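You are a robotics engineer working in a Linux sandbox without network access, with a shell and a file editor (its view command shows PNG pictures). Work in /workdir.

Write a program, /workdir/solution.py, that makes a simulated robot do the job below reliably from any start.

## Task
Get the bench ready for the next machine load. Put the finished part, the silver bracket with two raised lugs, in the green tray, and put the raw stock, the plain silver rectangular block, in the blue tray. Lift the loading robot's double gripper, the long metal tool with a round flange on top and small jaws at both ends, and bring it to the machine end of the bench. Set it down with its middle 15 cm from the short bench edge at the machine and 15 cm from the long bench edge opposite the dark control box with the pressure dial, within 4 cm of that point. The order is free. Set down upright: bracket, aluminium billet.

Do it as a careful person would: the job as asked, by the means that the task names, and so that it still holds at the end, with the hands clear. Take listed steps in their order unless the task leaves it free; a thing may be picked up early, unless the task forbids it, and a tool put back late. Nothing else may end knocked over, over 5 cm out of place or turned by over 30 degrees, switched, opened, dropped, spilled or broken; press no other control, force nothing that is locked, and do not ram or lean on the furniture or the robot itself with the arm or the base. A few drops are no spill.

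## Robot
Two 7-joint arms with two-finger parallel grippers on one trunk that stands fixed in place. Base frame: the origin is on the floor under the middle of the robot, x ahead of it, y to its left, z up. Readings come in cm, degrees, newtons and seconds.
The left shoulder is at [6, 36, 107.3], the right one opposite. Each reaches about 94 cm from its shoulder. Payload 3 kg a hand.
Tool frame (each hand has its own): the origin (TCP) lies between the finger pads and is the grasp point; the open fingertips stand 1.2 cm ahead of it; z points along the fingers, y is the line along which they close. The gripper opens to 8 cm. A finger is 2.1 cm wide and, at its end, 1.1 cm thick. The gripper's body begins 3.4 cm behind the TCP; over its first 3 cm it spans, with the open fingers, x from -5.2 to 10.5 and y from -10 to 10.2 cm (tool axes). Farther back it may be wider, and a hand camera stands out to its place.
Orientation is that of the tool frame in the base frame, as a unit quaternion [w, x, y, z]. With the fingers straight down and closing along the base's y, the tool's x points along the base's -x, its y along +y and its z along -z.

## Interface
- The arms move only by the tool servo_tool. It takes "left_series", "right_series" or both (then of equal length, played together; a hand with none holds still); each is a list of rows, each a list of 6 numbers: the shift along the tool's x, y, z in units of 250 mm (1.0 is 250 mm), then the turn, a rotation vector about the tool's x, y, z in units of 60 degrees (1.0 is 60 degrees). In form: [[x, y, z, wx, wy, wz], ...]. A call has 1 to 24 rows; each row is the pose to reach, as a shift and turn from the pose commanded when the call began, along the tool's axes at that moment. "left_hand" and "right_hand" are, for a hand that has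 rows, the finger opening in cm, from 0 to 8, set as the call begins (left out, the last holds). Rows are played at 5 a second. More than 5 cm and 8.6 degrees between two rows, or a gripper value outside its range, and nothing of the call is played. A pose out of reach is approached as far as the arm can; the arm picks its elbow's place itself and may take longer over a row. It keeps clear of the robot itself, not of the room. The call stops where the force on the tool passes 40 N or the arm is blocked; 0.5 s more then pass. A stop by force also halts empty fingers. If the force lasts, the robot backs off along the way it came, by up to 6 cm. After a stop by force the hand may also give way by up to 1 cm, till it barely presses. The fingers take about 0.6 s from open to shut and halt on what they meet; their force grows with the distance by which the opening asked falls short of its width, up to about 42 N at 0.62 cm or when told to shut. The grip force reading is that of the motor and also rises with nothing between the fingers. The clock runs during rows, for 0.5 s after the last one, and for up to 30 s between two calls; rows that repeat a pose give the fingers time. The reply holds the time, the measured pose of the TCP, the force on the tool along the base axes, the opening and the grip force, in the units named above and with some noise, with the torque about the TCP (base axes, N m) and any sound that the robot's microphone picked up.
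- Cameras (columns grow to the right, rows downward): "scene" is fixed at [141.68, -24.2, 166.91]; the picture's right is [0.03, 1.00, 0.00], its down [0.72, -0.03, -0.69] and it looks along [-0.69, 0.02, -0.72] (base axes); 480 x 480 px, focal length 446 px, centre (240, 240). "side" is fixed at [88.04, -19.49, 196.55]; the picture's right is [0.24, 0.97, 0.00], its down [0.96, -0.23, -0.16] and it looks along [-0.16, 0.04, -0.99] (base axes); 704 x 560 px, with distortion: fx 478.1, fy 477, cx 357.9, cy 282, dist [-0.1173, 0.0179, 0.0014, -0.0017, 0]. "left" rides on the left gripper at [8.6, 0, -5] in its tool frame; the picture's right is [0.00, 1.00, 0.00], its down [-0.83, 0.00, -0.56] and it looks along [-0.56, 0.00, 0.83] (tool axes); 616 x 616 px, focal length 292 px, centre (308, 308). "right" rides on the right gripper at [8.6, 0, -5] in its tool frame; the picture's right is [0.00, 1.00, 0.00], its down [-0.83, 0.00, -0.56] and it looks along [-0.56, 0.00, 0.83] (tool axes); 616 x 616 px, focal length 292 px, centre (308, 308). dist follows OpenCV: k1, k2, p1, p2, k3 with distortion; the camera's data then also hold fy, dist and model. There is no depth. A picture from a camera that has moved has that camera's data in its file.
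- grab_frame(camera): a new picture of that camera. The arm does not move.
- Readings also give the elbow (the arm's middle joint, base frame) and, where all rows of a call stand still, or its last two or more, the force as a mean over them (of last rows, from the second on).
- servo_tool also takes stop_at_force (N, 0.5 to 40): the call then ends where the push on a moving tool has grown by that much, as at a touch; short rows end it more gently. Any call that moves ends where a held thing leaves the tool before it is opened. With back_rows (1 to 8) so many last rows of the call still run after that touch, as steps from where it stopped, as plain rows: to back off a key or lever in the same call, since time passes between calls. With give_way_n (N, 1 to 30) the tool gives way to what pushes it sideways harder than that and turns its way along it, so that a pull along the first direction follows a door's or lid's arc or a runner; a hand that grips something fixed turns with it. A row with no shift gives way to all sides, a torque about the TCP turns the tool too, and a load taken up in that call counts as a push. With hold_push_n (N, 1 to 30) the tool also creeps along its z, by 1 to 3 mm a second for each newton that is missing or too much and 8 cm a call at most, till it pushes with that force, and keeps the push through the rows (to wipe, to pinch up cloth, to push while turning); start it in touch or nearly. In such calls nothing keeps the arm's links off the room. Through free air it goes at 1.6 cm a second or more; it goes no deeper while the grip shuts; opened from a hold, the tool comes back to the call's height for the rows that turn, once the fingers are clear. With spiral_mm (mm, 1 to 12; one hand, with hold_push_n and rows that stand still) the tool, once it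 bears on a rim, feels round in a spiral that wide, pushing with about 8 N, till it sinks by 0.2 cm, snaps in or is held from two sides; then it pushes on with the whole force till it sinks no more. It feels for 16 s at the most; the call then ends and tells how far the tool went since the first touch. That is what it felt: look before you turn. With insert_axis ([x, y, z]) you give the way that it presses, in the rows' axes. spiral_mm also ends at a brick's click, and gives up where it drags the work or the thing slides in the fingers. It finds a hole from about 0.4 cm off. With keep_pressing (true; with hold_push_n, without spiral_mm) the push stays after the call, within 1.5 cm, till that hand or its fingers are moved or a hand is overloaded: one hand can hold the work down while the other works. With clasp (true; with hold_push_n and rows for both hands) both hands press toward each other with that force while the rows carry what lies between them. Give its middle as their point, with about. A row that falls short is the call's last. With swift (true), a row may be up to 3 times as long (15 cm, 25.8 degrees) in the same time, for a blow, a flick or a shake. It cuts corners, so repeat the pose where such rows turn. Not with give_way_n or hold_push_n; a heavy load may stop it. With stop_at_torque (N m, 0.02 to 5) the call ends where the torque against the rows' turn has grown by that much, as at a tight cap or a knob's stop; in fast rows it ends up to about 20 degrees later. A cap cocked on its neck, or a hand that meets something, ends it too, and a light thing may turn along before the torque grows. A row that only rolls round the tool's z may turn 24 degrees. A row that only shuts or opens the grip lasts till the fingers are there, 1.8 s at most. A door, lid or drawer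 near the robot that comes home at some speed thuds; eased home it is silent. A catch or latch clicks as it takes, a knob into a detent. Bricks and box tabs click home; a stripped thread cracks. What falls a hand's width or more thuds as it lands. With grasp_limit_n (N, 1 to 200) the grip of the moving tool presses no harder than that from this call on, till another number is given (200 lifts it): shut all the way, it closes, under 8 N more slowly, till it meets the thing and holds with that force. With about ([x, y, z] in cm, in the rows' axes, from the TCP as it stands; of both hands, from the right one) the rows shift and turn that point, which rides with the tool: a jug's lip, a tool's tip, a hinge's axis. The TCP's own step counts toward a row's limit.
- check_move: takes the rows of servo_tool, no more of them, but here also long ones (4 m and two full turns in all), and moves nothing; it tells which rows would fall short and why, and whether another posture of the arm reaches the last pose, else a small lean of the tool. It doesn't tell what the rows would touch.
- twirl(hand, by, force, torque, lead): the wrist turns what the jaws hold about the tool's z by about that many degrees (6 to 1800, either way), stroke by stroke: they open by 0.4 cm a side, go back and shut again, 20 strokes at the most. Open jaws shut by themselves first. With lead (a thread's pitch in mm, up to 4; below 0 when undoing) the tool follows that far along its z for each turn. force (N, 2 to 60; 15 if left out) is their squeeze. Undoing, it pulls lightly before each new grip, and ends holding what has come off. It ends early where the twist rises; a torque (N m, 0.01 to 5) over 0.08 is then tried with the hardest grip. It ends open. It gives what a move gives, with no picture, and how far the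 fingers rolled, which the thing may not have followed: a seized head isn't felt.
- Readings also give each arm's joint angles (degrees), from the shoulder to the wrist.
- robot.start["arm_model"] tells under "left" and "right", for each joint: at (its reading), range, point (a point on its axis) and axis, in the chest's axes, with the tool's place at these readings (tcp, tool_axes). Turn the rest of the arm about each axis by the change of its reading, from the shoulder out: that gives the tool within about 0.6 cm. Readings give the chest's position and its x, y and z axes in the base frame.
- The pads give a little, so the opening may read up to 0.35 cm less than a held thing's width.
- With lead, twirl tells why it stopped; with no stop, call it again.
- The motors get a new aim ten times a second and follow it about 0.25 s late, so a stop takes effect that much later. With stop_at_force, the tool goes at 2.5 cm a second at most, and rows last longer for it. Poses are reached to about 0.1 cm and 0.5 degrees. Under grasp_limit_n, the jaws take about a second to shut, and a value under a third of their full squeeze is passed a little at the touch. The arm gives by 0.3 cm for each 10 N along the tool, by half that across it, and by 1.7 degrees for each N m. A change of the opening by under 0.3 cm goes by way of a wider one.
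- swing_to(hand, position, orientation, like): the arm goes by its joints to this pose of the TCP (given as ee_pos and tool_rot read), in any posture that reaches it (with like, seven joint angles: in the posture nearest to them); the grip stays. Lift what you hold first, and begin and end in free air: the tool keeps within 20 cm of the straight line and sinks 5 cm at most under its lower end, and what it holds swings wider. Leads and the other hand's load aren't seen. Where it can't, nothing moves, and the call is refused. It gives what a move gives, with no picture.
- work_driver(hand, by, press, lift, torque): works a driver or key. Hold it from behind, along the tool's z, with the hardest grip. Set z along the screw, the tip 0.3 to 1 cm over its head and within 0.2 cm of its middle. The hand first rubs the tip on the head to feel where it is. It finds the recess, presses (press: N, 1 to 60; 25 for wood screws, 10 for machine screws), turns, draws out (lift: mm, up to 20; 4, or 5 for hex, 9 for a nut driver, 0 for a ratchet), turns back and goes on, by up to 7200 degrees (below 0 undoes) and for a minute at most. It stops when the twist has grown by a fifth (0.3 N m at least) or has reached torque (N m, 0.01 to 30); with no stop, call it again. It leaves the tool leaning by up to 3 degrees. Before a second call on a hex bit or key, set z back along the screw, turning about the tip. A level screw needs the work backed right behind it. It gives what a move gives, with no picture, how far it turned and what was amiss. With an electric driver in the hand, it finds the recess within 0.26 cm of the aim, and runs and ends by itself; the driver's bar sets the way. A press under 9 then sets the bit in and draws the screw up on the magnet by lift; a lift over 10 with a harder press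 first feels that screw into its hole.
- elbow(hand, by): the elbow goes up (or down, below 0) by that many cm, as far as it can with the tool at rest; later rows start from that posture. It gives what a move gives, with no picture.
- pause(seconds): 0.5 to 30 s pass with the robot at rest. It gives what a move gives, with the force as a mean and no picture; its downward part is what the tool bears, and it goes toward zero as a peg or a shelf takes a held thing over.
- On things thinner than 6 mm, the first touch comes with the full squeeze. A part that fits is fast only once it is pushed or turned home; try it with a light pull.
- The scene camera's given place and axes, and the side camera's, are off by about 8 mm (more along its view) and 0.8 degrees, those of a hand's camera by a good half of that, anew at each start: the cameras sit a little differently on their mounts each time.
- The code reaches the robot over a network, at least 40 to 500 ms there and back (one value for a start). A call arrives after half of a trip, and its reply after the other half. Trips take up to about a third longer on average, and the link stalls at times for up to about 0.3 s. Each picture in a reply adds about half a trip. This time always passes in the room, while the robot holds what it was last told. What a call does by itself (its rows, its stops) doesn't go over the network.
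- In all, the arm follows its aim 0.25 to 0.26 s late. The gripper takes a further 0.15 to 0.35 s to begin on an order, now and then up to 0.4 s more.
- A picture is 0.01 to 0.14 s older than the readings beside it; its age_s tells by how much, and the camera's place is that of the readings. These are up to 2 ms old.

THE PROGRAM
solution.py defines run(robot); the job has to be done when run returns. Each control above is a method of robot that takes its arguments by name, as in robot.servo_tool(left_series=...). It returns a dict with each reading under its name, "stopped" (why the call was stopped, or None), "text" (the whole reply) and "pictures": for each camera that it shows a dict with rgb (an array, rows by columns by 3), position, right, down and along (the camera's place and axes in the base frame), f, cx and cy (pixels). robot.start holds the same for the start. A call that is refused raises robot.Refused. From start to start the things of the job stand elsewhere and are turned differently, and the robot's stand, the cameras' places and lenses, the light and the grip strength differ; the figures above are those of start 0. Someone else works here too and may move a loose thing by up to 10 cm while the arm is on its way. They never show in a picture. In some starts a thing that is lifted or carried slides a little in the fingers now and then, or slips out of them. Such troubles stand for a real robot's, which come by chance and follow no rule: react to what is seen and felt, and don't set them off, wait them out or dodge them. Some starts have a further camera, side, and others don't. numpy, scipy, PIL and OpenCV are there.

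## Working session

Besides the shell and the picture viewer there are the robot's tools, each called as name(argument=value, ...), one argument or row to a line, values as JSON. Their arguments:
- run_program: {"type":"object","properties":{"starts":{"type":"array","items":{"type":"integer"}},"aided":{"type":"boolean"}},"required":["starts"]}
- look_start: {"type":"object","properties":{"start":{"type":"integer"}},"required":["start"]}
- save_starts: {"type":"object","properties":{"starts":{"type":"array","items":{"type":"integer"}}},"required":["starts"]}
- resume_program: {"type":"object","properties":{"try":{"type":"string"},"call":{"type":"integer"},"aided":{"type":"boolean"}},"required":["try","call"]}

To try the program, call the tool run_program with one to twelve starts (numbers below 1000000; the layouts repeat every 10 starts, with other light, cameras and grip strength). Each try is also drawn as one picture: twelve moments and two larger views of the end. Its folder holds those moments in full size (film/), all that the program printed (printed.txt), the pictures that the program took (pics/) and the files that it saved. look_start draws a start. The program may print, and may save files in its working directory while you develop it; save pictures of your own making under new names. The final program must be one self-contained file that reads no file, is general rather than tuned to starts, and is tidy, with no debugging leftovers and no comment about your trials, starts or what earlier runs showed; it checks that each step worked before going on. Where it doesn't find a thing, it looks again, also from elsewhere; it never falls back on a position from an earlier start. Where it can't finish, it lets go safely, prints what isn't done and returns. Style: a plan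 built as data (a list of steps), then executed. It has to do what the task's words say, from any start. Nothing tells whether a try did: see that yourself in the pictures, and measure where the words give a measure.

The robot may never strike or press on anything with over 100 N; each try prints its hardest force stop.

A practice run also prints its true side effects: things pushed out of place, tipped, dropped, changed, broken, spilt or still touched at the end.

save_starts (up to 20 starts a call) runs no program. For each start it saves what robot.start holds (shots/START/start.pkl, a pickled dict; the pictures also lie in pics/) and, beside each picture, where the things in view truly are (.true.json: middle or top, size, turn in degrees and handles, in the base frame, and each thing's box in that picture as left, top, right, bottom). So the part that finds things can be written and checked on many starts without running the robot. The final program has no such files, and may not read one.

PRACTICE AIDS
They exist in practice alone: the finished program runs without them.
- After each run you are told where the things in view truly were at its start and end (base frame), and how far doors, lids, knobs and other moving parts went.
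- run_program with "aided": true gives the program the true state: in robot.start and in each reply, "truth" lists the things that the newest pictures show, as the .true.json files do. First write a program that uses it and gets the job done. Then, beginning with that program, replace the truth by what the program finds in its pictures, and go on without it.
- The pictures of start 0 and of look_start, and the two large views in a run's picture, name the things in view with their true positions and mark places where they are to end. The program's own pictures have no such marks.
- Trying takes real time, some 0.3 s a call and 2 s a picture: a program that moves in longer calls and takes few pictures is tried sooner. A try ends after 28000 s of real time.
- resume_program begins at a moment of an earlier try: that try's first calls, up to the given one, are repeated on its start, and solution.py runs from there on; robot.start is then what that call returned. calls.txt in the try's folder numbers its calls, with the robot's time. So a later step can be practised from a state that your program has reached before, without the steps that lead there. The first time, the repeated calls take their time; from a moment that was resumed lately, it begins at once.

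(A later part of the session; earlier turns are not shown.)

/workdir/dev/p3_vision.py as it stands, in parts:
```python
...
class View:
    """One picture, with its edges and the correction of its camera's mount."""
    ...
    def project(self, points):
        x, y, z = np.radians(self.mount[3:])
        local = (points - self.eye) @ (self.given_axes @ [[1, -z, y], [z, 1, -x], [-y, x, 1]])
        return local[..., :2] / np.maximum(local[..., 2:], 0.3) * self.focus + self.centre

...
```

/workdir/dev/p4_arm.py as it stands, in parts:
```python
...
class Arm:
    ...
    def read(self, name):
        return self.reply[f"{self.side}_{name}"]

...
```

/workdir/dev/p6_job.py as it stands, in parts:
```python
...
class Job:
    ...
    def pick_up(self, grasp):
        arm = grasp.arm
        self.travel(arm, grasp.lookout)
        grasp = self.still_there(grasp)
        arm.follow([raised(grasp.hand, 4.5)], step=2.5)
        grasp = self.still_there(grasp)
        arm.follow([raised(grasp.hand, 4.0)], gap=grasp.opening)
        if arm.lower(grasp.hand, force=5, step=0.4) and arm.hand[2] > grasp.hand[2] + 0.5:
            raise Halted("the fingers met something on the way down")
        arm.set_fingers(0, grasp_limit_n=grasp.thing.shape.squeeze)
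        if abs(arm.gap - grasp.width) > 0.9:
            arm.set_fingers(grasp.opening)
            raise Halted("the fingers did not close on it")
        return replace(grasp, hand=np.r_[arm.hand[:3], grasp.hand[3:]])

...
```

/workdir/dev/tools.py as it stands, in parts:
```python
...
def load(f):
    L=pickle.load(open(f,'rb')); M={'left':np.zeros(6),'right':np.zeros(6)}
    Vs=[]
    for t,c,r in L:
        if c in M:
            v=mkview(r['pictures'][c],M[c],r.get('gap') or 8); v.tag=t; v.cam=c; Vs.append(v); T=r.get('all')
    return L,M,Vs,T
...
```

run_program(
  starts=[30,33,34,36,37,50,59,2],
  aided=true,
)

```text
start 30: the program ran to its end; ended at 403 s after 178 calls; force stops 0; side effects: none; picture: runs/020_start30/film.png
truly, at the start (base frame, cm): clamped bracket middle [62.6, 8.9, 86.8], turned -99.0 degrees; out tray top [79.7, -15.4, 85.4], turned -87.0 degrees; aluminium billet middle [68.7, 15.9, 87.0], turned 56.0 degrees; tray top [91.4, -53.8, 85.4], turned -110.0 degrees; double gripper middle [59.0, -28.5, 87.3], turned -109.0 degrees; loading bench top top [84.0, -5.0, 85.0], turned -180.0 degrees; second gripper left jaw middle [55.9, -37.6, 86.3], slid to 0.0 (shut 0.0, open 0.5); second gripper right jaw middle [58.6, -38.5, 86.3], slid to 0.0 (shut 0.0, open 0.5); chip brush middle [80.5, 6.2, 85.8], turned -90.0 degrees; first gripper left jaw middle [62.2, -19.5, 86.3], slid to 0.0 (shut 0.0, open 0.5); first gripper right jaw middle [64.9, -20.4, 86.3], slid to 0.0 (shut 0.0, open 0.5); sponge middle [87.5, 13.0, 86.6]; finished parts tray middle [79.7, -15.4, 86.2], turned -87.0 degrees; cleaning cloth middle [85.3, 30.3, 85.1]
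truly, at the end (base frame, cm): clamped bracket middle [79.6, -15.2, 87.2], turned -96.0 degrees; out tray top [79.7, -15.4, 85.4], turned -87.0 degrees; aluminium billet middle [88.5, -52.5, 87.4], turned 56.0 degrees; tray top [91.4, -53.8, 85.4], turned -110.0 degrees; double gripper middle [61.6, -60.4, 87.3], turned -107.0 degrees; loading bench top top [84.0, -5.0, 85.0], turned -180.0 degrees; first gripper left jaw middle [64.3, -51.2, 86.3], slid to 0.0 (shut 0.0, open 0.5); first gripper right jaw middle [67.1, -52.1, 86.3], slid to 0.0 (shut 0.0, open 0.5); second gripper left jaw middle [58.9, -69.6, 86.3], slid to 0.0 (shut 0.0, open 0.5)
truly, parts that move: second gripper left jaw slides from 0 (shut) to 5 (open) mm: 0 at the start, 0 to 0 on the way, 0 at the end; second gripper right jaw slides from 0 (shut) to 5 (open) mm: 0 at the start, 0 to 0 on the way, 0 at the end; first gripper left jaw slides from 0 (shut) to 5 (open) mm: 0 at the start, 0 to 0 on the way, 0 at the end; first gripper right jaw slides from 0 (shut) to 5 (open) mm: 0 at the start, 0 to 0 on the way, 0 at the end; gauge lift lever turns from 0 (shut) to 55 (open) degrees: -0 at the start, -0 to -0 on the way, -0 at the end; gauge plunger slides from 0 (shut) to 25 (open) mm: -0 at the start, -0 to -0 on the way, -0 at the end; air valve turns from 0 (shut) to 90 (open) degrees: 90 at the start, 90 to 90 on the way, 90 at the end; load tilt button slides from 0 (shut) to 4 (open) mm: -0 at the start, -0 to -0 on the way, -0 at the end
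double gripper: stopped in row 14 (right hand): the held thing left th | double gripper: stopped in row 7 (right hand): the held thing left the | double gripper: stopped in row 7 (right hand): the held thing left the | billet: the fingers did not close on it; looking again | bracket: it is not where it was; looking again

start 33: the program ran to its end; ended at 266 s after 102 calls; force stops 0; side effects: none; picture: runs/020_start33/film.png
truly, at the start (base frame, cm): clamped bracket middle [57.8, 6.4, 86.8], turned 45.0 degrees; out tray top [90.0, -17.0, 85.4], turned 180.0 degrees; aluminium billet middle [75.6, -3.7, 87.0], turned 164.0 degrees; tray top [92.7, -45.6, 85.4], turned 13.0 degrees; double gripper middle [72.3, -24.6, 87.3], turned -86.0 degrees; loading bench top top [89.0, -5.0, 85.0], turned -180.0 degrees; chip brush middle [85.5, 6.2, 85.8], turned -90.0 degrees; sponge middle [92.5, 13.0, 86.6]; second gripper left jaw middle [73.0, -34.2, 86.3], slid to 0.0 (shut 0.0, open 0.5); first gripper left jaw middle [71.5, -15.1, 86.3], slid to 0.0 (shut 0.0, open 0.5); first gripper right jaw middle [74.4, -14.8, 86.3], slid to 0.0 (shut 0.0, open 0.5); second gripper right jaw middle [75.9, -33.9, 86.3], slid to 0.0 (shut 0.0, open 0.5); cleaning cloth middle [90.3, 30.3, 85.1]
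truly, at the end (base frame, cm): clamped bracket middle [89.1, -17.0, 87.2], turned 91.0 degrees; out tray top [90.0, -17.0, 85.4], turned -180.0 degrees; aluminium billet middle [91.1, -43.0, 87.4], turned 179.0 degrees; tray top [92.7, -45.6, 85.4], turned 13.0 degrees; double gripper middle [66.7, -60.9, 87.3], turned -86.0 degrees; loading bench top top [89.0, -5.0, 85.0], turned -180.0 degrees; first gripper left jaw middle [66.1, -51.3, 86.3], slid to 0.0 (shut 0.0, open 0.5); first gripper right jaw middle [69.0, -51.1, 86.3], slid to 0.0 (shut 0.0, open 0.5)
truly, parts that move: second gripper left jaw slides from 0 (shut) to 5 (open) mm: 0 at the start, 0 to 0 on the way, 0 at the end; first gripper left jaw slides from 0 (shut) to 5 (open) mm: 0 at the start, 0 to 0 on the way, 0 at the end; first gripper right jaw slides from 0 (shut) to 5 (open) mm: 0 at the start, 0 to 0 on the way, 0 at the end; second gripper right jaw slides from 0 (shut) to 5 (open) mm: 0 at the start, 0 to 0 on the way, 0 at the end; gauge lift lever turns from 0 (shut) to 55 (open) degrees: -0 at the start, -0 to -0 on the way, -0 at the end; load tilt button slides from 0 (shut) to 4 (open) mm: -0 at the start, -0 to -0 on the way, -0 at the end; gauge plunger slides from 0 (shut) to 25 (open) mm: -0 at the start, -0 to -0 on the way, -0 at the end; air valve turns from 0 (shut) to 90 (open) degrees: 90 at the start, 90 to 90 on the way, 90 at the end

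start 34: the program ran to its end; ended at 477 s after 191 calls; force stops 0; side effects: billet tipped; picture: runs/020_start34/film.png
truly, at the start (base frame, cm): clamped bracket middle [62.7, 4.2, 86.8], turned 8.0 degrees; out tray top [86.3, -26.4, 85.4], turned -103.0 degrees; aluminium billet middle [68.4, -23.1, 87.0], turned -17.0 degrees; tray top [87.2, -54.4, 85.4], turned 91.0 degrees; double gripper middle [57.5, -18.2, 87.3], turned -105.0 degrees; loading bench top top [84.0, -5.0, 85.0], turned -180.0 degrees; first gripper left jaw middle [60.0, -9.0, 86.3], slid to 0.0 (shut 0.0, open 0.5); first gripper right jaw middle [62.8, -9.7, 86.3], slid to 0.0 (shut 0.0, open 0.5); second gripper left jaw middle [55.0, -27.5, 86.3], slid to 0.0 (shut 0.0, open 0.5); second gripper right jaw middle [57.8, -28.2, 86.3], slid to 0.0 (shut 0.0, open 0.5); chip brush middle [80.5, 6.2, 85.8], turned -90.0 degrees
truly, at the end (base frame, cm): clamped bracket middle [83.1, -26.7, 87.2], turned 8.0 degrees; out tray top [86.3, -26.4, 85.4], turned -103.0 degrees; aluminium billet middle [82.0, -52.7, 87.4], turned 92.0 degrees; tray top [87.2, -54.4, 85.4], turned 91.0 degrees; double gripper middle [61.5, -60.3, 87.3], turned -105.0 degrees; loading bench top top [84.0, -5.0, 85.0], turned -180.0 degrees; first gripper left jaw middle [64.0, -51.1, 86.3], slid to 0.0 (shut 0.0, open 0.5); first gripper right jaw middle [66.9, -51.8, 86.3], slid to 0.0 (shut 0.0, open 0.5); second gripper left jaw middle [59.0, -69.5, 86.3], slid to 0.0 (shut 0.0, open 0.5)
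truly, parts that move: first gripper left jaw slides from 0 (shut) to 5 (open) mm: 0 at the start, 0 to 0 on the way, 0 at the end; first gripper right jaw slides from 0 (shut) to 5 (open) mm: 0 at the start, 0 to 0 on the way, 0 at the end; second gripper left jaw slides from 0 (shut) to 5 (open) mm: 0 at the start, 0 to 0 on the way, 0 at the end; second gripper right jaw slides from 0 (shut) to 5 (open) mm: 0 at the start, 0 to 0 on the way, 0 at the end; gauge lift lever turns from 0 (shut) to 55 (open) degrees: -0 at the start, -0 to -0 on the way, -0 at the end; load tilt button slides from 0 (shut) to 4 (open) mm: -0 at the start, -0 to -0 on the way, -0 at the end; air valve turns from 0 (shut) to 90 (open) degrees: 90 at the start, 90 to 90 on the way, 90 at the end; level button slides from 0 (shut) to 4 (open) mm: -0 at the start, -0 to -0 on the way, -0 at the end
billet: the fingers did not close on it; looking again | billet: stopped in row 7 (right hand): the held thing left the tool; t | billet: it slipped out of the fingers; looking again | billet: it is not where it was; looking again | billet: the fingers did not close on it; looking again

start 36: the program ran to its end; ended at 374 s after 157 calls; force stops 0; side effects: none; picture: runs/020_start36/film.png
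truly, at the start (base frame, cm): clamped bracket middle [58.5, 28.6, 86.8], turned -68.0 degrees; out tray top [93.2, -17.4, 85.4], turned 107.0 degrees; aluminium billet middle [66.3, 23.0, 87.0], turned -5.0 degrees; tray top [87.2, -49.7, 85.4], turned -121.0 degrees; double gripper middle [65.6, -8.2, 87.3], turned -123.0 degrees; loading bench top top [84.0, 0.0, 85.0], turned -180.0 degrees; second gripper left jaw middle [60.4, -16.3, 86.3], slid to 0.0 (shut 0.0, open 0.5); second gripper right jaw middle [62.9, -17.9, 86.3], slid to 0.0 (shut 0.0, open 0.5); first gripper left jaw middle [70.7, -0.1, 86.3], slid to 0.0 (shut 0.0, open 0.5); first gripper right jaw middle [73.2, -1.7, 86.3], slid to 0.0 (shut 0.0, open 0.5); chip brush middle [80.5, 11.2, 85.8], turned -90.0 degrees
truly, at the end (base frame, cm): clamped bracket middle [91.4, -18.0, 87.2], turned -69.0 degrees; out tray top [93.2, -17.4, 85.4], turned 107.0 degrees; aluminium billet middle [86.5, -49.1, 87.4], turned 3.0 degrees; tray top [87.3, -49.7, 85.4], turned -121.0 degrees; double gripper middle [61.8, -54.8, 87.3], turned -122.0 degrees; loading bench top top [84.0, 0.0, 85.0], turned -180.0 degrees; second gripper left jaw middle [56.6, -62.9, 86.3], slid to 0.0 (shut 0.0, open 0.5); first gripper left jaw middle [66.9, -46.7, 86.3], slid to 0.0 (shut 0.0, open 0.5); second gripper right jaw middle [59.1, -64.4, 86.3], slid to 0.0 (shut 0.0, open 0.5); first gripper right jaw middle [69.4, -48.3, 86.3], slid to 0.0 (shut 0.0, open 0.5)
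truly, parts that move: second gripper left jaw slides from 0 (shut) to 5 (open) mm: 0 at the start, 0 to 0 on the way, 0 at the end; second gripper right jaw slides from 0 (shut) to 5 (open) mm: 0 at the start, 0 to 0 on the way, 0 at the end; first gripper left jaw slides from 0 (shut) to 5 (open) mm: 0 at the start, 0 to 0 on the way, 0 at the end; first gripper right jaw slides from 0 (shut) to 5 (open) mm: 0 at the start, 0 to 0 on the way, 0 at the end; gauge lift lever turns from 0 (shut) to 55 (open) degrees: -0 at the start, -0 to -0 on the way, -0 at the end; gauge plunger slides from 0 (shut) to 25 (open) mm: -0 at the start, -0 to -0 on the way, -0 at the end; air valve turns from 0 (shut) to 90 (open) degrees: 90 at the start, 90 to 90 on the way, 90 at the end; load tilt button slides from 0 (shut) to 4 (open) mm: -0 at the start, -0 to -0 on the way, -0 at the end
double gripper: stopped in row 7 (right hand): the held thing left the | billet: it is not where it was; looking again

start 37: the program ran to its end; ended at 1039 s after 385 calls; force stops 0; side effects: billet tipped; picture: runs/020_start37/film.png
truly, at the start (base frame, cm): clamped bracket middle [52.7, 3.3, 86.8], turned 74.0 degrees; out tray top [85.0, -17.0, 85.4], turned 180.0 degrees; aluminium billet middle [66.2, 7.9, 87.0], turned -6.0 degrees; tray top [96.0, -40.9, 85.4], turned 174.0 degrees; double gripper middle [59.8, -19.3, 87.3], turned -24.0 degrees; loading bench top top [84.0, -5.0, 85.0], turned -180.0 degrees; second gripper left jaw middle [68.6, -23.2, 86.3], slid to 0.0 (shut 0.0, open 0.5); first gripper left jaw middle [51.0, -15.5, 86.3], slid to 0.0 (shut 0.0, open 0.5); second gripper right jaw middle [69.8, -20.5, 86.3], slid to 0.0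 (shut 0.0, open 0.5); first gripper right jaw middle [52.2, -12.8, 86.3], slid to 0.0 (shut 0.0, open 0.5); finished parts tray middle [85.0, -17.0, 86.2], turned 180.0 degrees
truly, at the end (base frame, cm): clamped bracket middle [84.7, -17.2, 87.2], turned 108.0 degrees; out tray top [85.0, -17.0, 85.4], turned 180.0 degrees; aluminium billet middle [93.9, -41.7, 87.4], turned -15.0 degrees; tray top [96.0, -40.9, 85.4], turned 174.0 degrees; double gripper middle [62.6, -62.0, 87.3], turned -24.0 degrees; loading bench top top [84.0, -5.0, 85.0], turned -180.0 degrees; first gripper right jaw middle [55.0, -55.5, 86.3], slid to 0.0 (shut 0.0, open 0.5); first gripper left jaw middle [53.8, -58.1, 86.3], slid to 0.0 (shut 0.0, open 0.5)
truly, parts that move: second gripper left jaw slides from 0 (shut) to 5 (open) mm: 0 at the start, 0 to 0 on the way, 0 at the end; first gripper left jaw slides from 0 (shut) to 5 (open) mm: 0 at the start, 0 to 0 on the way, 0 at the end; second gripper right jaw slides from 0 (shut) to 5 (open) mm: 0 at the start, 0 to 0 on the way, 0 at the end; first gripper right jaw slides from 0 (shut) to 5 (open) mm: 0 at the start, 0 to 0 on the way, 0 at the end; gauge lift lever turns from 0 (shut) to 55 (open) degrees: -0 at the start, -0 to -0 on the way, -0 at the end; gauge plunger slides from 0 (shut) to 25 (open) mm: -0 at the start, -0 to -0 on the way, -0 at the end; air valve turns from 0 (shut) to 90 (open) degrees: 90 at the start, 90 to 90 on the way, 90 at the end; load tilt button slides from 0 (shut) to 4 (open) mm: -0 at the start, -0 to -0 on the way, -0 at the end
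billet: it slipped out of the fingers; looking again | billet: the fingers did not close on it; looking again | billet: the fingers did not close on it; looking again | billet: it slipped out of the fingers; looking again | bracket: it slipped out of the fingers; looking again | bracket: stopped in row 7 (right hand): the held thing left the tool;  | bracket: stopped in row 7 (right hand): the held thing left the tool;

start 50: the program ran to its end; ended at 302 s after 118 calls; force stops 0; side effects: none; picture: runs/020_start50/film.png
truly, at the start (base frame, cm): clamped bracket middle [62.6, 8.9, 86.8], turned -99.0 degrees; out tray top [79.7, -15.4, 85.4], turned -87.0 degrees; aluminium billet middle [68.7, 15.9, 87.0], turned 56.0 degrees; tray top [91.4, -53.8, 85.4], turned -110.0 degrees; double gripper middle [59.0, -28.5, 87.3], turned -109.0 degrees; loading bench top top [84.0, -5.0, 85.0], turned -180.0 degrees; second gripper left jaw middle [55.9, -37.6, 86.3], slid to 0.0 (shut 0.0, open 0.5); second gripper right jaw middle [58.6, -38.5, 86.3], slid to 0.0 (shut 0.0, open 0.5); first gripper left jaw middle [62.2, -19.5, 86.3], slid to 0.0 (shut 0.0, open 0.5); first gripper right jaw middle [64.9, -20.4, 86.3], slid to 0.0 (shut 0.0, open 0.5)
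truly, at the end (base frame, cm): clamped bracket middle [79.7, -15.4, 87.2], turned -99.0 degrees; out tray top [79.7, -15.4, 85.4], turned -87.0 degrees; aluminium billet middle [86.5, -55.1, 87.4], turned -19.0 degrees; tray top [91.4, -53.8, 85.4], turned -111.0 degrees; double gripper middle [61.6, -60.3, 87.3], turned -112.0 degrees; loading bench top top [84.0, -5.0, 85.0], turned -180.0 degrees; first gripper left jaw middle [65.1, -51.4, 86.3], slid to 0.0 (shut 0.0, open 0.5); first gripper right jaw middle [67.8, -52.4, 86.3], slid to 0.0 (shut 0.0, open 0.5); second gripper left jaw middle [58.0, -69.2, 86.3], slid to 0.0 (shut 0.0, open 0.5); second gripper right jaw middle [60.8, -70.3, 86.3], slid to 0.0 (shut 0.0, open 0.5)
truly, parts that move: second gripper left jaw slides from 0 (shut) to 5 (open) mm: 0 at the start, 0 to 0 on the way, 0 at the end; second gripper right jaw slides from 0 (shut) to 5 (open) mm: 0 at the start, 0 to 0 on the way, 0 at the end; first gripper left jaw slides from 0 (shut) to 5 (open) mm: 0 at the start, 0 to 0 on the way, 0 at the end; first gripper right jaw slides from 0 (shut) to 5 (open) mm: 0 at the start, 0 to 0 on the way, 0 at the end; gauge lift lever turns from 0 (shut) to 55 (open) degrees: -0 at the start, -0 to -0 on the way, -0 at the end; gauge plunger slides from 0 (shut) to 25 (open) mm: -0 at the start, -0 to -0 on the way, -0 at the end; air valve turns from 0 (shut) to 90 (open) degrees: 90 at the start, 90 to 90 on the way, 90 at the end; load tilt button slides from 0 (shut) to 4 (open) mm: -0 at the start, -0 to -0 on the way, -0 at the end
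double gripper: it slipped out of the fingers; looking again

start 59: the program ran to its end; ended at 294 s after 117 calls; force stops 0; side effects: none; picture: runs/020_start59/film.png
truly, at the start (base frame, cm): clamped bracket middle [63.1, 25.4, 86.8], turned -169.0 degrees; out tray top [85.0, -12.0, 85.4], turned 180.0 degrees; aluminium billet middle [70.9, -16.5, 87.0], turned 98.0 degrees; tray top [95.8, -51.2, 85.4], turned -56.0 degrees; double gripper middle [63.3, -30.3, 87.3], turned -133.0 degrees; loading bench top top [84.0, 0.0, 85.0], turned -180.0 degrees; second gripper left jaw middle [56.9, -37.4, 86.3], slid to 0.0 (shut 0.0, open 0.5); second gripper right jaw middle [59.0, -39.3, 86.3], slid to 0.0 (shut 0.0, open 0.5); first gripper left jaw middle [69.8, -23.3, 86.3], slid to 0.0 (shut 0.0, open 0.5); first gripper right jaw middle [71.9, -25.2, 86.3], slid to 0.0 (shut 0.0, open 0.5); chip brush middle [80.5, 11.2, 85.8], turned -90.0 degrees; finished parts tray middle [85.0, -12.0, 86.2], turned 180.0 degrees
truly, at the end (base frame, cm): clamped bracket middle [82.9, -14.2, 87.2], turned 176.0 degrees; out tray top [85.0, -12.0, 85.4], turned -180.0 degrees; aluminium billet middle [91.6, -51.7, 87.4], turned 159.0 degrees; tray top [95.8, -51.2, 85.4], turned -56.0 degrees; double gripper middle [62.1, -54.5, 87.3], turned -134.0 degrees; loading bench top top [84.0, 0.0, 85.0], turned -180.0 degrees; second gripper left jaw middle [55.4, -61.4, 86.3], slid to 0.0 (shut 0.0, open 0.5); second gripper right jaw middle [57.5, -63.4, 86.3], slid to 0.0 (shut 0.0, open 0.5); first gripper left jaw middle [68.8, -47.6, 86.3], slid to 0.0 (shut 0.0, open 0.5); first gripper right jaw middle [70.8, -49.7, 86.3],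 slid to 0.0 (shut 0.0, open 0.5)
truly, parts that move: second gripper left jaw slides from 0 (shut) to 5 (open) mm: 0 at the start, 0 to 0 on the way, 0 at the end; second gripper right jaw slides from 0 (shut) to 5 (open) mm: 0 at the start, 0 to 0 on the way, 0 at the end; first gripper left jaw slides from 0 (shut) to 5 (open) mm: 0 at the start, 0 to 0 on the way, 0 at the end; first gripper right jaw slides from 0 (shut) to 5 (open) mm: 0 at the start, 0 to 0 on the way, 0 at the end; spray bottle trigger turns from 0 (shut) to 20 (open) degrees: -0 at the start, -0 to -0 on the way, -0 at the end; gauge lift lever turns from 0 (shut) to 55 (open) degrees: -0 at the start, -0 to -0 on the way, -0 at the end; gauge plunger slides from 0 (shut) to 25 (open) mm: -0 at the start, -0 to -0 on the way, -0 at the end; air valve turns from 0 (shut) to 90 (open) degrees: 90 at the start, 90 to 90 on the way, 90 at the end
double gripper: stopped in row 7 (right hand): the held thing left the

start 2: the program ran to its end; ended at 271 s after 104 calls; force stops 0; side effects: none; picture: runs/020_start2/film.png
truly, at the start (base frame, cm): clamped bracket middle [73.5, 0.0, 86.8], turned -134.0 degrees; out tray top [82.4, -17.1, 85.4], turned 102.0 degrees; aluminium billet middle [53.3, -7.7, 87.0], turned -9.0 degrees; tray top [91.9, -48.3, 85.4], turned -129.0 degrees; double gripper middle [56.2, -40.2, 87.3], turned -117.0 degrees; loading bench top top [84.0, -5.0, 85.0], turned -180.0 degrees; second gripper left jaw middle [51.9, -48.8, 86.3], slid to 0.0 (shut 0.0, open 0.5); second gripper right jaw middle [54.5, -50.1, 86.3], slid to 0.0 (shut 0.0, open 0.5); first gripper left jaw middle [60.5, -31.7, 86.3], slid to 0.0 (shut 0.0, open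 0.5); first gripper right jaw middle [63.1, -33.0, 86.3], slid to 0.0 (shut 0.0, open 0.5); chip brush middle [80.5, 6.2, 85.8], turned -90.0 degrees
truly, at the end (base frame, cm): clamped bracket middle [81.5, -17.4, 87.2], turned -134.0 degrees; out tray top [82.4, -17.1, 85.4], turned 102.0 degrees; aluminium billet middle [89.7, -47.9, 87.4], turned -8.0 degrees; tray top [91.9, -48.3, 85.4], turned -129.0 degrees; double gripper middle [61.9, -60.0, 87.3], turned -117.0 degrees; loading bench top top [84.0, -5.0, 85.0], turned -180.0 degrees; first gripper left jaw middle [66.3, -51.5, 86.3], slid to 0.0 (shut 0.0, open 0.5); first gripper right jaw middle [68.9, -52.8, 86.3], slid to 0.0 (shut 0.0, open 0.5); second gripper left jaw middle [57.6, -68.6, 86.3], slid to 0.0 (shut 0.0, open 0.5); second gripper right jaw middle [60.2, -69.9, 86.3], slid to 0.0 (shut 0.0, open 0.5)
truly, parts that move: second gripper left jaw slides from 0 (shut) to 5 (open) mm: 0 at the start, 0 to 0 on the way, 0 at the end; second gripper right jaw slides from 0 (shut) to 5 (open) mm: 0 at the start, 0 to 0 on the way, 0 at the end; first gripper left jaw slides from 0 (shut) to 5 (open) mm: 0 at the start, 0 to 0 on the way, 0 at the end; first gripper right jaw slides from 0 (shut) to 5 (open) mm: 0 at the start, 0 to 0 on the way, 0 at the end; gauge lift lever turns from 0 (shut) to 55 (open) degrees: -0 at the start, -0 to -0 on the way, -0 at the end; load tilt button slides from 0 (shut) to 4 (open) mm: -0 at the start, -0 to -0 on the way, -0 at the end; level button slides from 0 (shut) to 4 (open) mm: -0 at the start, -0 to -0 on the way, -0 at the end; air valve turns from 0 (shut) to 90 (open) degrees: 90 at the start, 90 to 90 on the way, 90 at the end
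```

```bash
cd /workdir && for s in 34 37; do echo == $s; grep -v -E "still\?|tray update|^done|survey" runs/020_start$s/debug.txt | cut -c1-175 | sed 's/; the commanded pose.*//; s/\[(.*//' | awk '/billet/{f=1} f' | head -75; done; echo == 30; grep -B4 "did not close" runs/020_start30/debug.txt | cut -c1-175
```

```text
== 34
  [29] recognise 9v 121t 7s billet (68.4,-23.0) yaw 163 st 0 sc 0.62 err 0.11 -0.0 
  [29] recognise 9v 121t 12s bracket (62.7,4.3) yaw 98 st 0 sc 0.60 err 0.12 0.4 
  [33] choose 0s right w 6.2 open 8 pick [ 58.8 -18.5  88.4  74.8   0. ] put [ 63.  -60.5  88.4  74.8   0. ] cost 0.4 AtPoint
    [40] t=106.8 right [58.9, -18.44, 88.43] gap 6.2 F [-0.7, 0.4, 0.1] 
    [45] t=124.6 right [62.98, -60.56, 88.45] gap 6.2 F [0.0, 1.1, -7.6] stopped in row 18 (right hand): touch
      truth double gripper [61.5, -60.3, 87.3] yaw -105.0 tilt 0
  [50] recognise 1v 6t 1s double gripper (62.9,-60.5) yaw 75 st 0 sc 0.55 err 1.43 0.0 
  [51] choose 1s right w 2.2 open 5.2 pick [ 68.4 -23.   87.7 163.   12. ] put [ 85.2 -54.4  88.1 163.   12. ] cost 1.4 InTray
    [58] t=149.9 right [68.34, -22.93, 87.69] gap 3.13 F [0.4, 0.1, 0.7] 
billet: the fingers did not close on it; looking again
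  [65] recognise 2v 8t 2s billet (68.3,-23.0) yaw 163 st 0 sc 0.74 err 0.11 -0.2 
  [66] choose 1s right w 2.2 open 5.2 pick [ 68.4 -23.   87.7 162.8  12. ] put [ 85.2 -54.4  88.1 162.8  12. ] cost 1.2 InTray
    [73] t=180.3 right [68.37, -22.99, 87.7] gap 2.18 F [0.7, 0.5, 0.7] 
    [74] t=182.8 right [68.4, -23.0, 93.13] gap 0.0 F [-0.2, 0.1, -0.3] stopped in row 7 (right hand): the held thing left the tool
billet: stopped in row 7 (right hand): the held thing left the tool
      truth aluminium billet [68.5, -22.4, 86.1] yaw -20.0 tilt 90
  [79] recognise 2v 10t 3s billet (68.4,-22.3) yaw 161 st 1 sc 0.76 err 0.11 0.6 
  [80] choose 4s right w 4.0 open 7.0 pick [ 68.4 -22.3  86.6 -19.4   0. ] put [ 66.  -18.   86.6 100.6   0. ] cost 36.6 OnFreeBench
    [88] t=217.8 right [68.6, -22.32, 86.63] gap 4.0 F [0.4, 0.1, 0.0] 
    [94] t=239.7 right [66.02, -17.97, 87.05] gap 4.0 F [-1.3, -0.3, -0.3] stopped in row 12 (right hand): touch
      truth aluminium billet [66.0, -18.0, 86.1] yaw 101.0 tilt 90
  [99] recognise 1v 4t 1s billet (66.0,-17.9) yaw 101 st 1 sc 0.75 err 0.07 -0.2 
  [100] choose 2s right w 5.0 open 8.0 pick [ 65.3 -18.1  86.9  10.8 -25. ] put [ 60.6 -17.9  88.   10.8  54. ] cost 10.7 OnFreeBench
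    [107] t=265.5 right [65.34, -18.07, 86.89] gap 5.88 F [-0.7, 0.1, 1.1] 
billet: it slipped out of the fingers; looking again
      truth aluminium billet [61.2, -21.3, 87.0] yaw 76.0 tilt 180
  [115] recognise 2v 12t 2s billet (61.2,-21.2) yaw 77 st 0 sc 0.69 err 0.07 0.7 
  [116] choose 1s right w 2.2 open 5.2 pick [ 61.2 -21.2  87.5  76.7   0. ] put [ 82.1 -52.5  87.9  91.7   0. ] cost 1.5 InTray
      truth aluminium billet [64.4, -14.5, 87.0] yaw 77.0 tilt 180
billet: it is not where it was; looking again
  [125] recognise 2v 12t 2s billet (64.4,-14.4) yaw 76 st 0 sc 0.72 err 0.08 -0.9 
  [126] choose 1s right w 2.2 open 5.2 pick [ 64.4 -14.4  87.5  76.1   0. ] put [ 82.1 -52.5  87.9  91.1   0. ] cost 1.2 InTray
    [133] t=325.1 right [64.34, -14.34, 87.52] gap 3.27 F [0.7, 0.1, 0.2] 
billet: the fingers did not close on it; looking again
  [139] recognise 2v 14t 2s billet (64.4,-14.4) yaw 77 st 0 sc 0.71 err 0.12 -0.3 
  [140] choose 1s right w 2.2 open 5.2 pick [ 64.4 -14.4  87.5  76.7   0. ] put [ 82.1 -52.5  87.9  91.7   0. ] cost 1.1 InTray
    [147] t=354.7 right [64.38, -14.32, 87.56] gap 2.18 F [0.8, -0.3, -0.6] 
      truth aluminium billet [82.1, -52.6, 92.4] yaw 92.0 tilt 180
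    [153] t=374.6 right [81.99, -52.47, 87.96] gap 2.18 F [-0.7, 1.3, 0.2] stopped in row 16 (right hand): touch
      truth aluminium billet [82.0, -52.7, 87.4] yaw 92.0 tilt 180
  [158] recognise 1v 5t 1s billet (81.9,-52.5) yaw 92 st 0 sc 0.72 err 0.20 -0.4 
  [159] choose 1s right w 0.8 open 3.8 pick [62.7  4.3 87.2 98.5  0. ] put [ 83.1 -26.6  87.6  98.5   0. ] cost 0.4 InTray
    [166] t=402.3 right [62.63, 4.32, 87.26] gap 0.72 F [0.2, 0.9, -0.5] 
      truth clamped bracket [83.3, -26.7, 92.2] yaw 9.0 tilt 0
    [172] t=421.3 right [83.03, -26.58, 87.69] gap 0.72 F [0.0, -1.0, 0.3] stopped in row 14 (right hand): touch
      truth clamped bracket [83.1, -26.7, 87.2] yaw 8.0 tilt 0
  [177] recognise 1v 3t 1s bracket (83.0,-26.5) yaw 98 st 0 sc 0.70 err 0.22 0.4 
  [181] recognise 2v 19t 3s double gripper (62.8,-60.6) yaw 74 st 0 sc 0.62 err 1.33 -1.0 
  [185] recognise 2v 21t 3s billet (81.9,-52.6) yaw 92 st 0 sc 0.73 err 0.15 -0.3 
  [189] recognise 2v 17t 5s bracket (83.0,-26.5) yaw 98 st 0 sc 0.67 err 0.21 0.4 
elbow y min -43.33
== 37
  [28] recognise 9v 134t 7s billet (66.2,7.8) yaw 174 st 0 sc 0.65 err 0.11 -0.2 
  [28] recognise 9v 135t 12s bracket (52.7,3.2) yaw 164 st 0 sc 0.64 err 0.09 -0.2 
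  [32] choose 0s right w 6.2 open 8 pick [ 60.4 -18.1  88.3 -23.6   0. ] put [ 63.1 -60.7  88.3 -23.6   0. ] cost 0.1 AtPoint
    [39] t=105.9 right [60.33, -18.09, 88.35] gap 6.2 F [-0.1, 0.0, -0.7] 
    [44] t=122.3 right [63.14, -60.66, 88.88] gap 6.15 F [1.7, 0.0, -6.9] stopped in row 13 (right hand): touch
      truth double gripper [62.6, -62.0, 87.3] yaw -24.0 tilt 0
  [49] recognise 1v 6t 1s double gripper (63.2,-60.8) yaw 156 st 0 sc 0.55 err 1.34 0.1 
  [50] choose 1s right w 2.2 open 5.2 pick [ 66.4   7.8  87.8 173.9  36. ] put [ 94.  -41.7  88.2 173.9  36. ] cost 4.4 InTray
    [58] t=152.3 right [66.35, 7.84, 87.82] gap 3.07 F [0.2, 0.4, -0.6] 
billet: it slipped out of the fingers; looking again
      truth aluminium billet [66.1, 7.5, 87.0] yaw -6.0 tilt 0
  [67] recognise 2v 14t 3s billet (94.3,-23.8) yaw 89 st 2 sc 0.36 err 42.18 -84.8 
  [67] recognise 2v 3t 3s billet (94.2,-22.3) yaw 93 st 2 sc 0.41 err 41.00 -80.9 
  [71] recognise 2v 24t 4s billet (76.1,-15.5) yaw 91 st 0 sc 0.30 err 25.08 -82.7 
  [71] recognise 2v 3t 3s billet (94.1,-18.6) yaw 95 st 0 sc 0.32 err 38.28 -79.3 
  [97] recognise 9v 124t 23s billet (66.2,7.4) yaw -5 st 0 sc 0.62 err 0.12 1.2 
  [102] recognise 2v 18t 3s billet (66.2,7.4) yaw -5 st 0 sc 0.62 err 0.11 1.2 
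  [106] choose 1s right w 2.2 open 5.2 pick [ 66.3   7.4  87.8 175.2  36. ] put [ 94.  -41.7  88.2 175.2  36. ] cost 4.3 InTray
    [114] t=314.3 right [66.29, 7.39, 87.8] gap 3.18 F [0.2, 0.5, -0.3] 
billet: the fingers did not close on it; looking again
  [122] recognise 2v 18t 3s billet (66.2,7.4) yaw 174 st 0 sc 0.72 err 0.14 0.3 
  [123] choose 1s right w 2.2 open 5.2 pick [ 66.3   7.4  87.8 174.3  36. ] put [ 94.  -41.7  88.2 174.3  36. ] cost 3.6 InTray
    [130] t=346.6 right [66.29, 7.4, 87.88] gap 3.17 F [0.1, 1.4, 0.0] 
billet: the fingers did not close on it; looking again
  [136] recognise 2v 18t 3s billet (66.2,7.4) yaw 174 st 0 sc 0.69 err 0.13 0.2 
  [137] choose 1s right w 2.2 open 5.2 pick [ 66.3   7.4  87.8 174.2  36. ] put [ 94.  -41.7  88.2 174.2  36. ] cost 3.7 InTray
    [144] t=375.6 right [66.18, 7.38, 87.86] gap 3.01 F [0.6, 0.8, -0.4] 
billet: it slipped out of the fingers; looking again
      truth aluminium billet [65.9, 8.7, 86.1] yaw -15.0 tilt 90
  [154] recognise 2v 14t 2s billet (92.6,-28.9) yaw 174 st 1 sc 0.36 err 46.10 8.9 
  [154] recognise 2v 3t 3s billet (94.2,-28.2) yaw 87 st 2 sc 0.27 err 46.52 -78.4 
  [158] recognise 2v 22t 3s billet (94.1,-20.4) yaw 94 st 0 sc 0.33 err 40.50 -71.2 
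  [158] recognise 2v 3t 3s billet (94.1,-18.4) yaw 95 st 2 sc 0.35 err 39.16 -69.9 
  [185] recognise 9v 128t 24s billet (65.9,8.6) yaw 165 st 1 sc 0.71 err 0.10 0.2 
  [189] recognise 2v 16t 3s billet (65.9,8.7) yaw 165 st 1 sc 0.78 err 0.05 0.3 
  [193] choose 2s right w 5.0 open 8.0 pick [ 65.7   8.   86.8  75.3 -25. ] put [63.2 -8.4 88.  75.3 54. ] cost 11.9 OnFreeBench
    [200] t=536.2 right [65.85, 8.09, 86.82] gap 5.0 F [-0.1, -0.1, 0.9] 
    [205] t=553.7 right [63.19, -8.42, 88.21] gap 4.97 F [-0.9, 0.4, -0.2] stopped in row 13 (right hand): touch
      truth aluminium billet [63.2, -8.4, 87.0] yaw -15.0 tilt 180
  [210] recognise 1v 4t 1s billet (63.3,-8.5) yaw 166 st 0 sc 0.63 err 0.09 0.6 
  [211] choose 1s right w 2.2 open 5.2 pick [ 63.4  -8.5  87.8 165.6  36. ] put [ 94.  -41.7  88.2 165.6  36. ] cost 4.2 InTray
    [218] t=581.3 right [63.37, -8.55, 87.77] gap 2.18 F [-0.6, -0.7, 0.2] 
      truth aluminium billet [93.8, -41.7, 92.5] yaw -14.0 tilt 180
    [224] t=601.2 right [94.04, -41.72, 88.2] gap 2.18 F [-0.1, 0.7, 0.6] stopped in row 14 (right hand): touch
      truth aluminium billet [93.9, -41.7, 87.4] yaw -15.0 tilt 180
  [230] recognise 1v 5t 1s billet (93.9,-41.7) yaw 166 st 0 sc 0.73 err 0.04 0.6 
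  [231] choose 1s right w 0.8 open 3.8 pick [ 52.8   3.2  87.3 163.9  12. ] put [ 85.1 -17.2  87.7 163.9  12. ] cost 0.7 InTray
    [238] t=628.1 right [52.79, 3.19, 87.28] gap 1.68 F [-0.7, -0.4, 0.0] 
bracket: it slipped out of the fingers; looking again
      truth clamped bracket [52.9, 0.1, 86.0] yaw -117.0 tilt 100
  [247] recognise 2v 15t 3s bracket (82.0,-28.4) yaw 0 st 1 sc 0.31 err 40.78 27.4 
  [247] recognise 2v 3t 5s bracket (80.4,-3.7) yaw 288 st 1 sc 0.37 err 27.79 -45.4 
  [251] recognise 2v 26t 6s bracket (80.1,-26.7) yaw 0 st 0 sc 0.33 err 38.22 27.4 
  [251] recognise 2v 3t 5s bracket (79.7,-26.4) yaw -0 st 0 sc 0.35 err 37.75 26.8 
  [277] recognise 9v 119t 34s bracket (52.9,-0.1) yaw 334 st 1 sc 0.57 err 0.21 0.9 
  [282] recognise 2v 7t 3s bracket (52.9,-0.0) yaw 333 st 1 sc 0.57 err 0.16 0.4 
  [286] choose 3s right w 5.8 open 8 pick [ 52.5  -0.9  86.8  63.4 -25. ] put [60.   0.5 88.1 93.4 54. ] cost 18.9 OnFreeBench
    [293] t=799.7 right [52.51, -0.79, 86.86] gap 5.75 F [-0.1, -0.4, -0.7] 
    [298] t=818.1 right [59.98, 0.48, 88.21] gap 5.75 F [-0.3, 0.1, 0.4] stopped in row 15 (right hand): touch
      truth clamped bracket [60.0, 0.4, 86.8] yaw 94.0 tilt 0
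  [304] recognise 1v 3t 1s bracket (60.1,0.3) yaw 4 st 0 sc 0.75 err 0.11 0.0 
  [305] choose 1s right w 0.8 open 3.8 pick [ 60.1   0.3  87.3   4.  -12. ] put [ 85.  -16.9  87.7   4.  -12. ] cost 1.2 InTray
    [312] t=848.6 right [60.15, 0.33, 87.38] gap 0.72 F [0.8, 0.5, -0.6] 
    [313] t=851.6 right [60.12, 0.27, 92.79] gap 0.22 F [-0.8, 0.9, -0.2] stopped in row 7 (right hand): the held thing left the tool
bracket: stopped in row 7 (right hand): the held thing left the tool
      truth clamped bracket [61.2, -4.5, 86.0] yaw -70.0 tilt 100
  [318] recognise 2v 13t 4s bracket (61.3,-4.6) yaw 20 st 1 sc 0.68 err 0.12 -0.3 
  [319] choose 4s right w 5.8 open 8 pick [ 61.6  -5.5  86.8 109.7 -25. ] put [ 59.9  -5.6  88.1 109.7  54. ] cost 18.0 OnFreeBench
    [326] t=882.0 right [61.61, -5.38, 86.71] gap 5.89 F [-0.5, -0.3, 0.5] 
    [327] t=884.1 right [61.58, -5.36, 92.33] gap 4.02 F [-0.2, 0.4, 0.9] stopped in row 7 (right hand): the held thing left the tool
bracket: stopped in row 7 (right hand): the held thing left the tool
  [332] recognise 2v 13t 3s bracket (61.4,-4.8) yaw 17 st 1 sc 0.63 err 0.19 -0.7 
  [333] choose 3s right w 5.8 open 8 pick [ 61.6  -5.6  86.8 107.3 -25. ] put [ 59.9  -5.6  88.1 107.3  54. ] cost 17.9 OnFreeBench
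    [340] t=915.0 right [61.71, -5.56, 86.88] gap 5.75 F [-0.9, -0.1, 0.9] 
    [345] t=932.8 right [59.98, -5.61, 88.25] gap 5.74 F [0.6, 0.1, 0.8] stopped in row 13 (right hand): touch
== 30
  [92] choose 1s right w 5.0 open 8.0 pick [ 68.8  15.9  87.8 146.4  22. ] put [ 88.3 -53.6  88.2 146.4  22. ] cost 5.5 InTray
  [94] still? billet (68.7,16.0) yaw 56 st 0 sc 0.66 err 0.08 -0.2
  [96] still? billet (68.7,16.0) yaw 56 st 0 sc 0.49 err 0.08 0.5
    [99] t=214.8 right [68.78, 15.95, 87.77] gap 5.9 F [-0.5, 0.1, 0.4] 
billet: the fingers did not close on it; looking again
```

```bash
cd /workdir && export OMP_NUM_THREADS=1 && cp dev/bak2/p2_shapes.py dev/bak2/p4_arm.py dev/ && sed -i 's/arm.set_fingers(0, grasp_limit_n=grasp.thing.shape.squeeze)/arm.set_fingers(0)/' dev/p6_job.py && for f in runs/0*/debug.txt; do if grep -q "truth aluminium.*tilt 90" $f; then echo "$(basename $(dirname $f)) $(grep -E "^billet: (stopped.*left|tipped|it slipped)|truth aluminium" $f | sed -E 's/^billet: stopped.*/SLIP/; s/^billet: it slipped.*/SLIP/; s/^billet: tipped.*/HARNESS/; s/.*tilt //' | uniq | tr '\n' ' ')"; fi; done; cat dev/tools.py | head -40; python3 - <<'E'
exec(open('/workdir/dev/tools.py').read())
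out=[]
for run in sorted(glob.glob('/workdir/runs/01[3-5]_*/log.pkl')):
    best=[]
    for n,c,r in pickle.load(open(run,'rb')):
        t=r['all'].get('aluminium billet')
        if not t or c not in('left','right'): continue
        v=View(r['pictures'][c],np.zeros(6)); d=np.linalg.norm(v.eye-t['centre'])
        uv=v.project(np.array(t['centre']))
        if 11<d<17 and (uv>90).all() and (uv<520).all():
            u,w=uv.astype(int); best.append((t.get('tilt',0),cv2.resize(v.rgb[w-80:w+80,u-80:u+80],None,fx=2,fy=2,interpolation=cv2.INTER_CUBIC)))
    out+=[b for b in best if b[0]][:2]+best[:1]
    if len(out)>=15: break
ims=[o[1] for o in out[:15]]; ims+=[0*ims[0]]*(15-len(ims))
cv2.imwrite('/tmp/m.png',np.vstack([np.hstack(ims[i:i+5]) for i in (0,5,10)])[...,::-1])
E
```

```text
006_start30 SLIP 90 180 178 180 
011_start33 HARNESS 90 
011_start35 0 HARNESS 90 180 
012_start32 HARNESS 90 0 
012_start33 HARNESS 90 SLIP 90 SLIP 90 SLIP 90 SLIP 90 SLIP 
012_start34 0 HARNESS 90 0 1 0 
013_start50 SLIP 90 0 1 0 
014_start33 HARNESS 90 
014_start34 0 HARNESS 90 SLIP 90 SLIP 90 0 SLIP 90 0 
014_start37 0 HARNESS 90 
014_start41 HARNESS 90 0 
015_start33 HARNESS 90 SLIP 90 SLIP 90 SLIP 180 
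015_start39 HARNESS 90 0 
018_start0 0 HARNESS 90 180 
018_start2 SLIP 90 0 4 0 
018_start5 HARNESS 90 0 1 0 
018_start9 HARNESS 90 0 
019_start5 90 
020_start34 SLIP 90 SLIP 180 
020_start37 SLIP 0 SLIP 90 180 
import pickle,glob,sys,os
sys.path.insert(0,'/workdir/dev')
exec(''.join(open(f).read() for f in sorted(glob.glob('/workdir/dev/p[1-3]_*.py'))))
CAM_AXES=np.array([[0,1,0],[-.8266,0,-.5628],[-.5628,0,.8266]]).T
def mkview(p,mount,gap=8):
    A=np.array([p['right'],p['down'],p['along']]).T; R=A@CAM_AXES.T; t=np.array(p['position'])-R@[8.65,0,-5.05]
    S=hand_solids(gap); S=S[:1]+S[3:]
    return View(p,mount,[corners(s)@R.T+t for s in S])
def load(f):
    L=pickle.load(open(f,'rb')); M={'left':np.zeros(6),'right':np.zeros(6)}
    Vs=[]
    for t,c,r in L:
        if c in M:
            v=mkview(r['pictures'][c],M[c],r.get('gap') or 8); v.tag=t; v.cam=c; Vs.append(v); T=r.get('all')
    return L,M,Vs,T
def truepose(T,n):
    if n=='billet': t=T['aluminium billet']; return Pose(BILLET,*t['centre'][:2],t['yaw'],85.)
    if n=='bracket': t=T['clamped bracket']; return Pose(BRACKET,*t['centre'][:2],t['yaw']+90,85.)
    if n=='dg':
        t=T['double gripper']; c=np.array(t['centre'])+turn(2,t['yaw'])@[0,1.5,0]; return Pose(DOUBLE_GRIPPER,c[0],c[1],t['yaw'],85.)
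    if n=='green': t=T['out tray']; return Pose(GREEN_TRAY,*t['top'][:2],t['yaw'],85.)
    if n=='blue': t=T['tray']; return Pose(BLUE_TRAY,*t['top'][:2],t['yaw'],85.)
def draw(v,poses,size=None,out=450,edges=False):
    c=v.project(poses[0].to_base(poses[0].shape.hull)); mid=(c.min(0)+c.max(0))/2; h=size or np.ptp(c,axis=0).max()*.65
    s=out/2/h; A=np.array([[s,0,out/2-s*mid[0]],[0,s,out/2-s*mid[1]]])
    im=cv2.warpAffine(v.rgb[:,:,::-1].copy(),A,(out,out),flags=cv2.INTER_CUBIC)
    if edges:
        for u in v.edgels[0]@A[:,:2].T+A[:,2]: cv2.circle(im,tuple(np.round(u).astype(int)),1,(255,120,0),-1)
    for p in poses:
        pts,n=v.edges_of(p)
        for u in v.project(p.to_base(pts))@A[:,:2].T+A[:,2]: cv2.circle(im,tuple(np.round(u).astype(int)),2,(0,0,255),-1)
    return im
def sheet(ims,cols,name='/workdir/v.png'):
    while len(ims)%cols: ims.append(ims[0]*0)
    cv2.imwrite(name,np.vstack([np.hstack(ims[i:i+cols]) for i in range(0,len(ims),cols)]))
```

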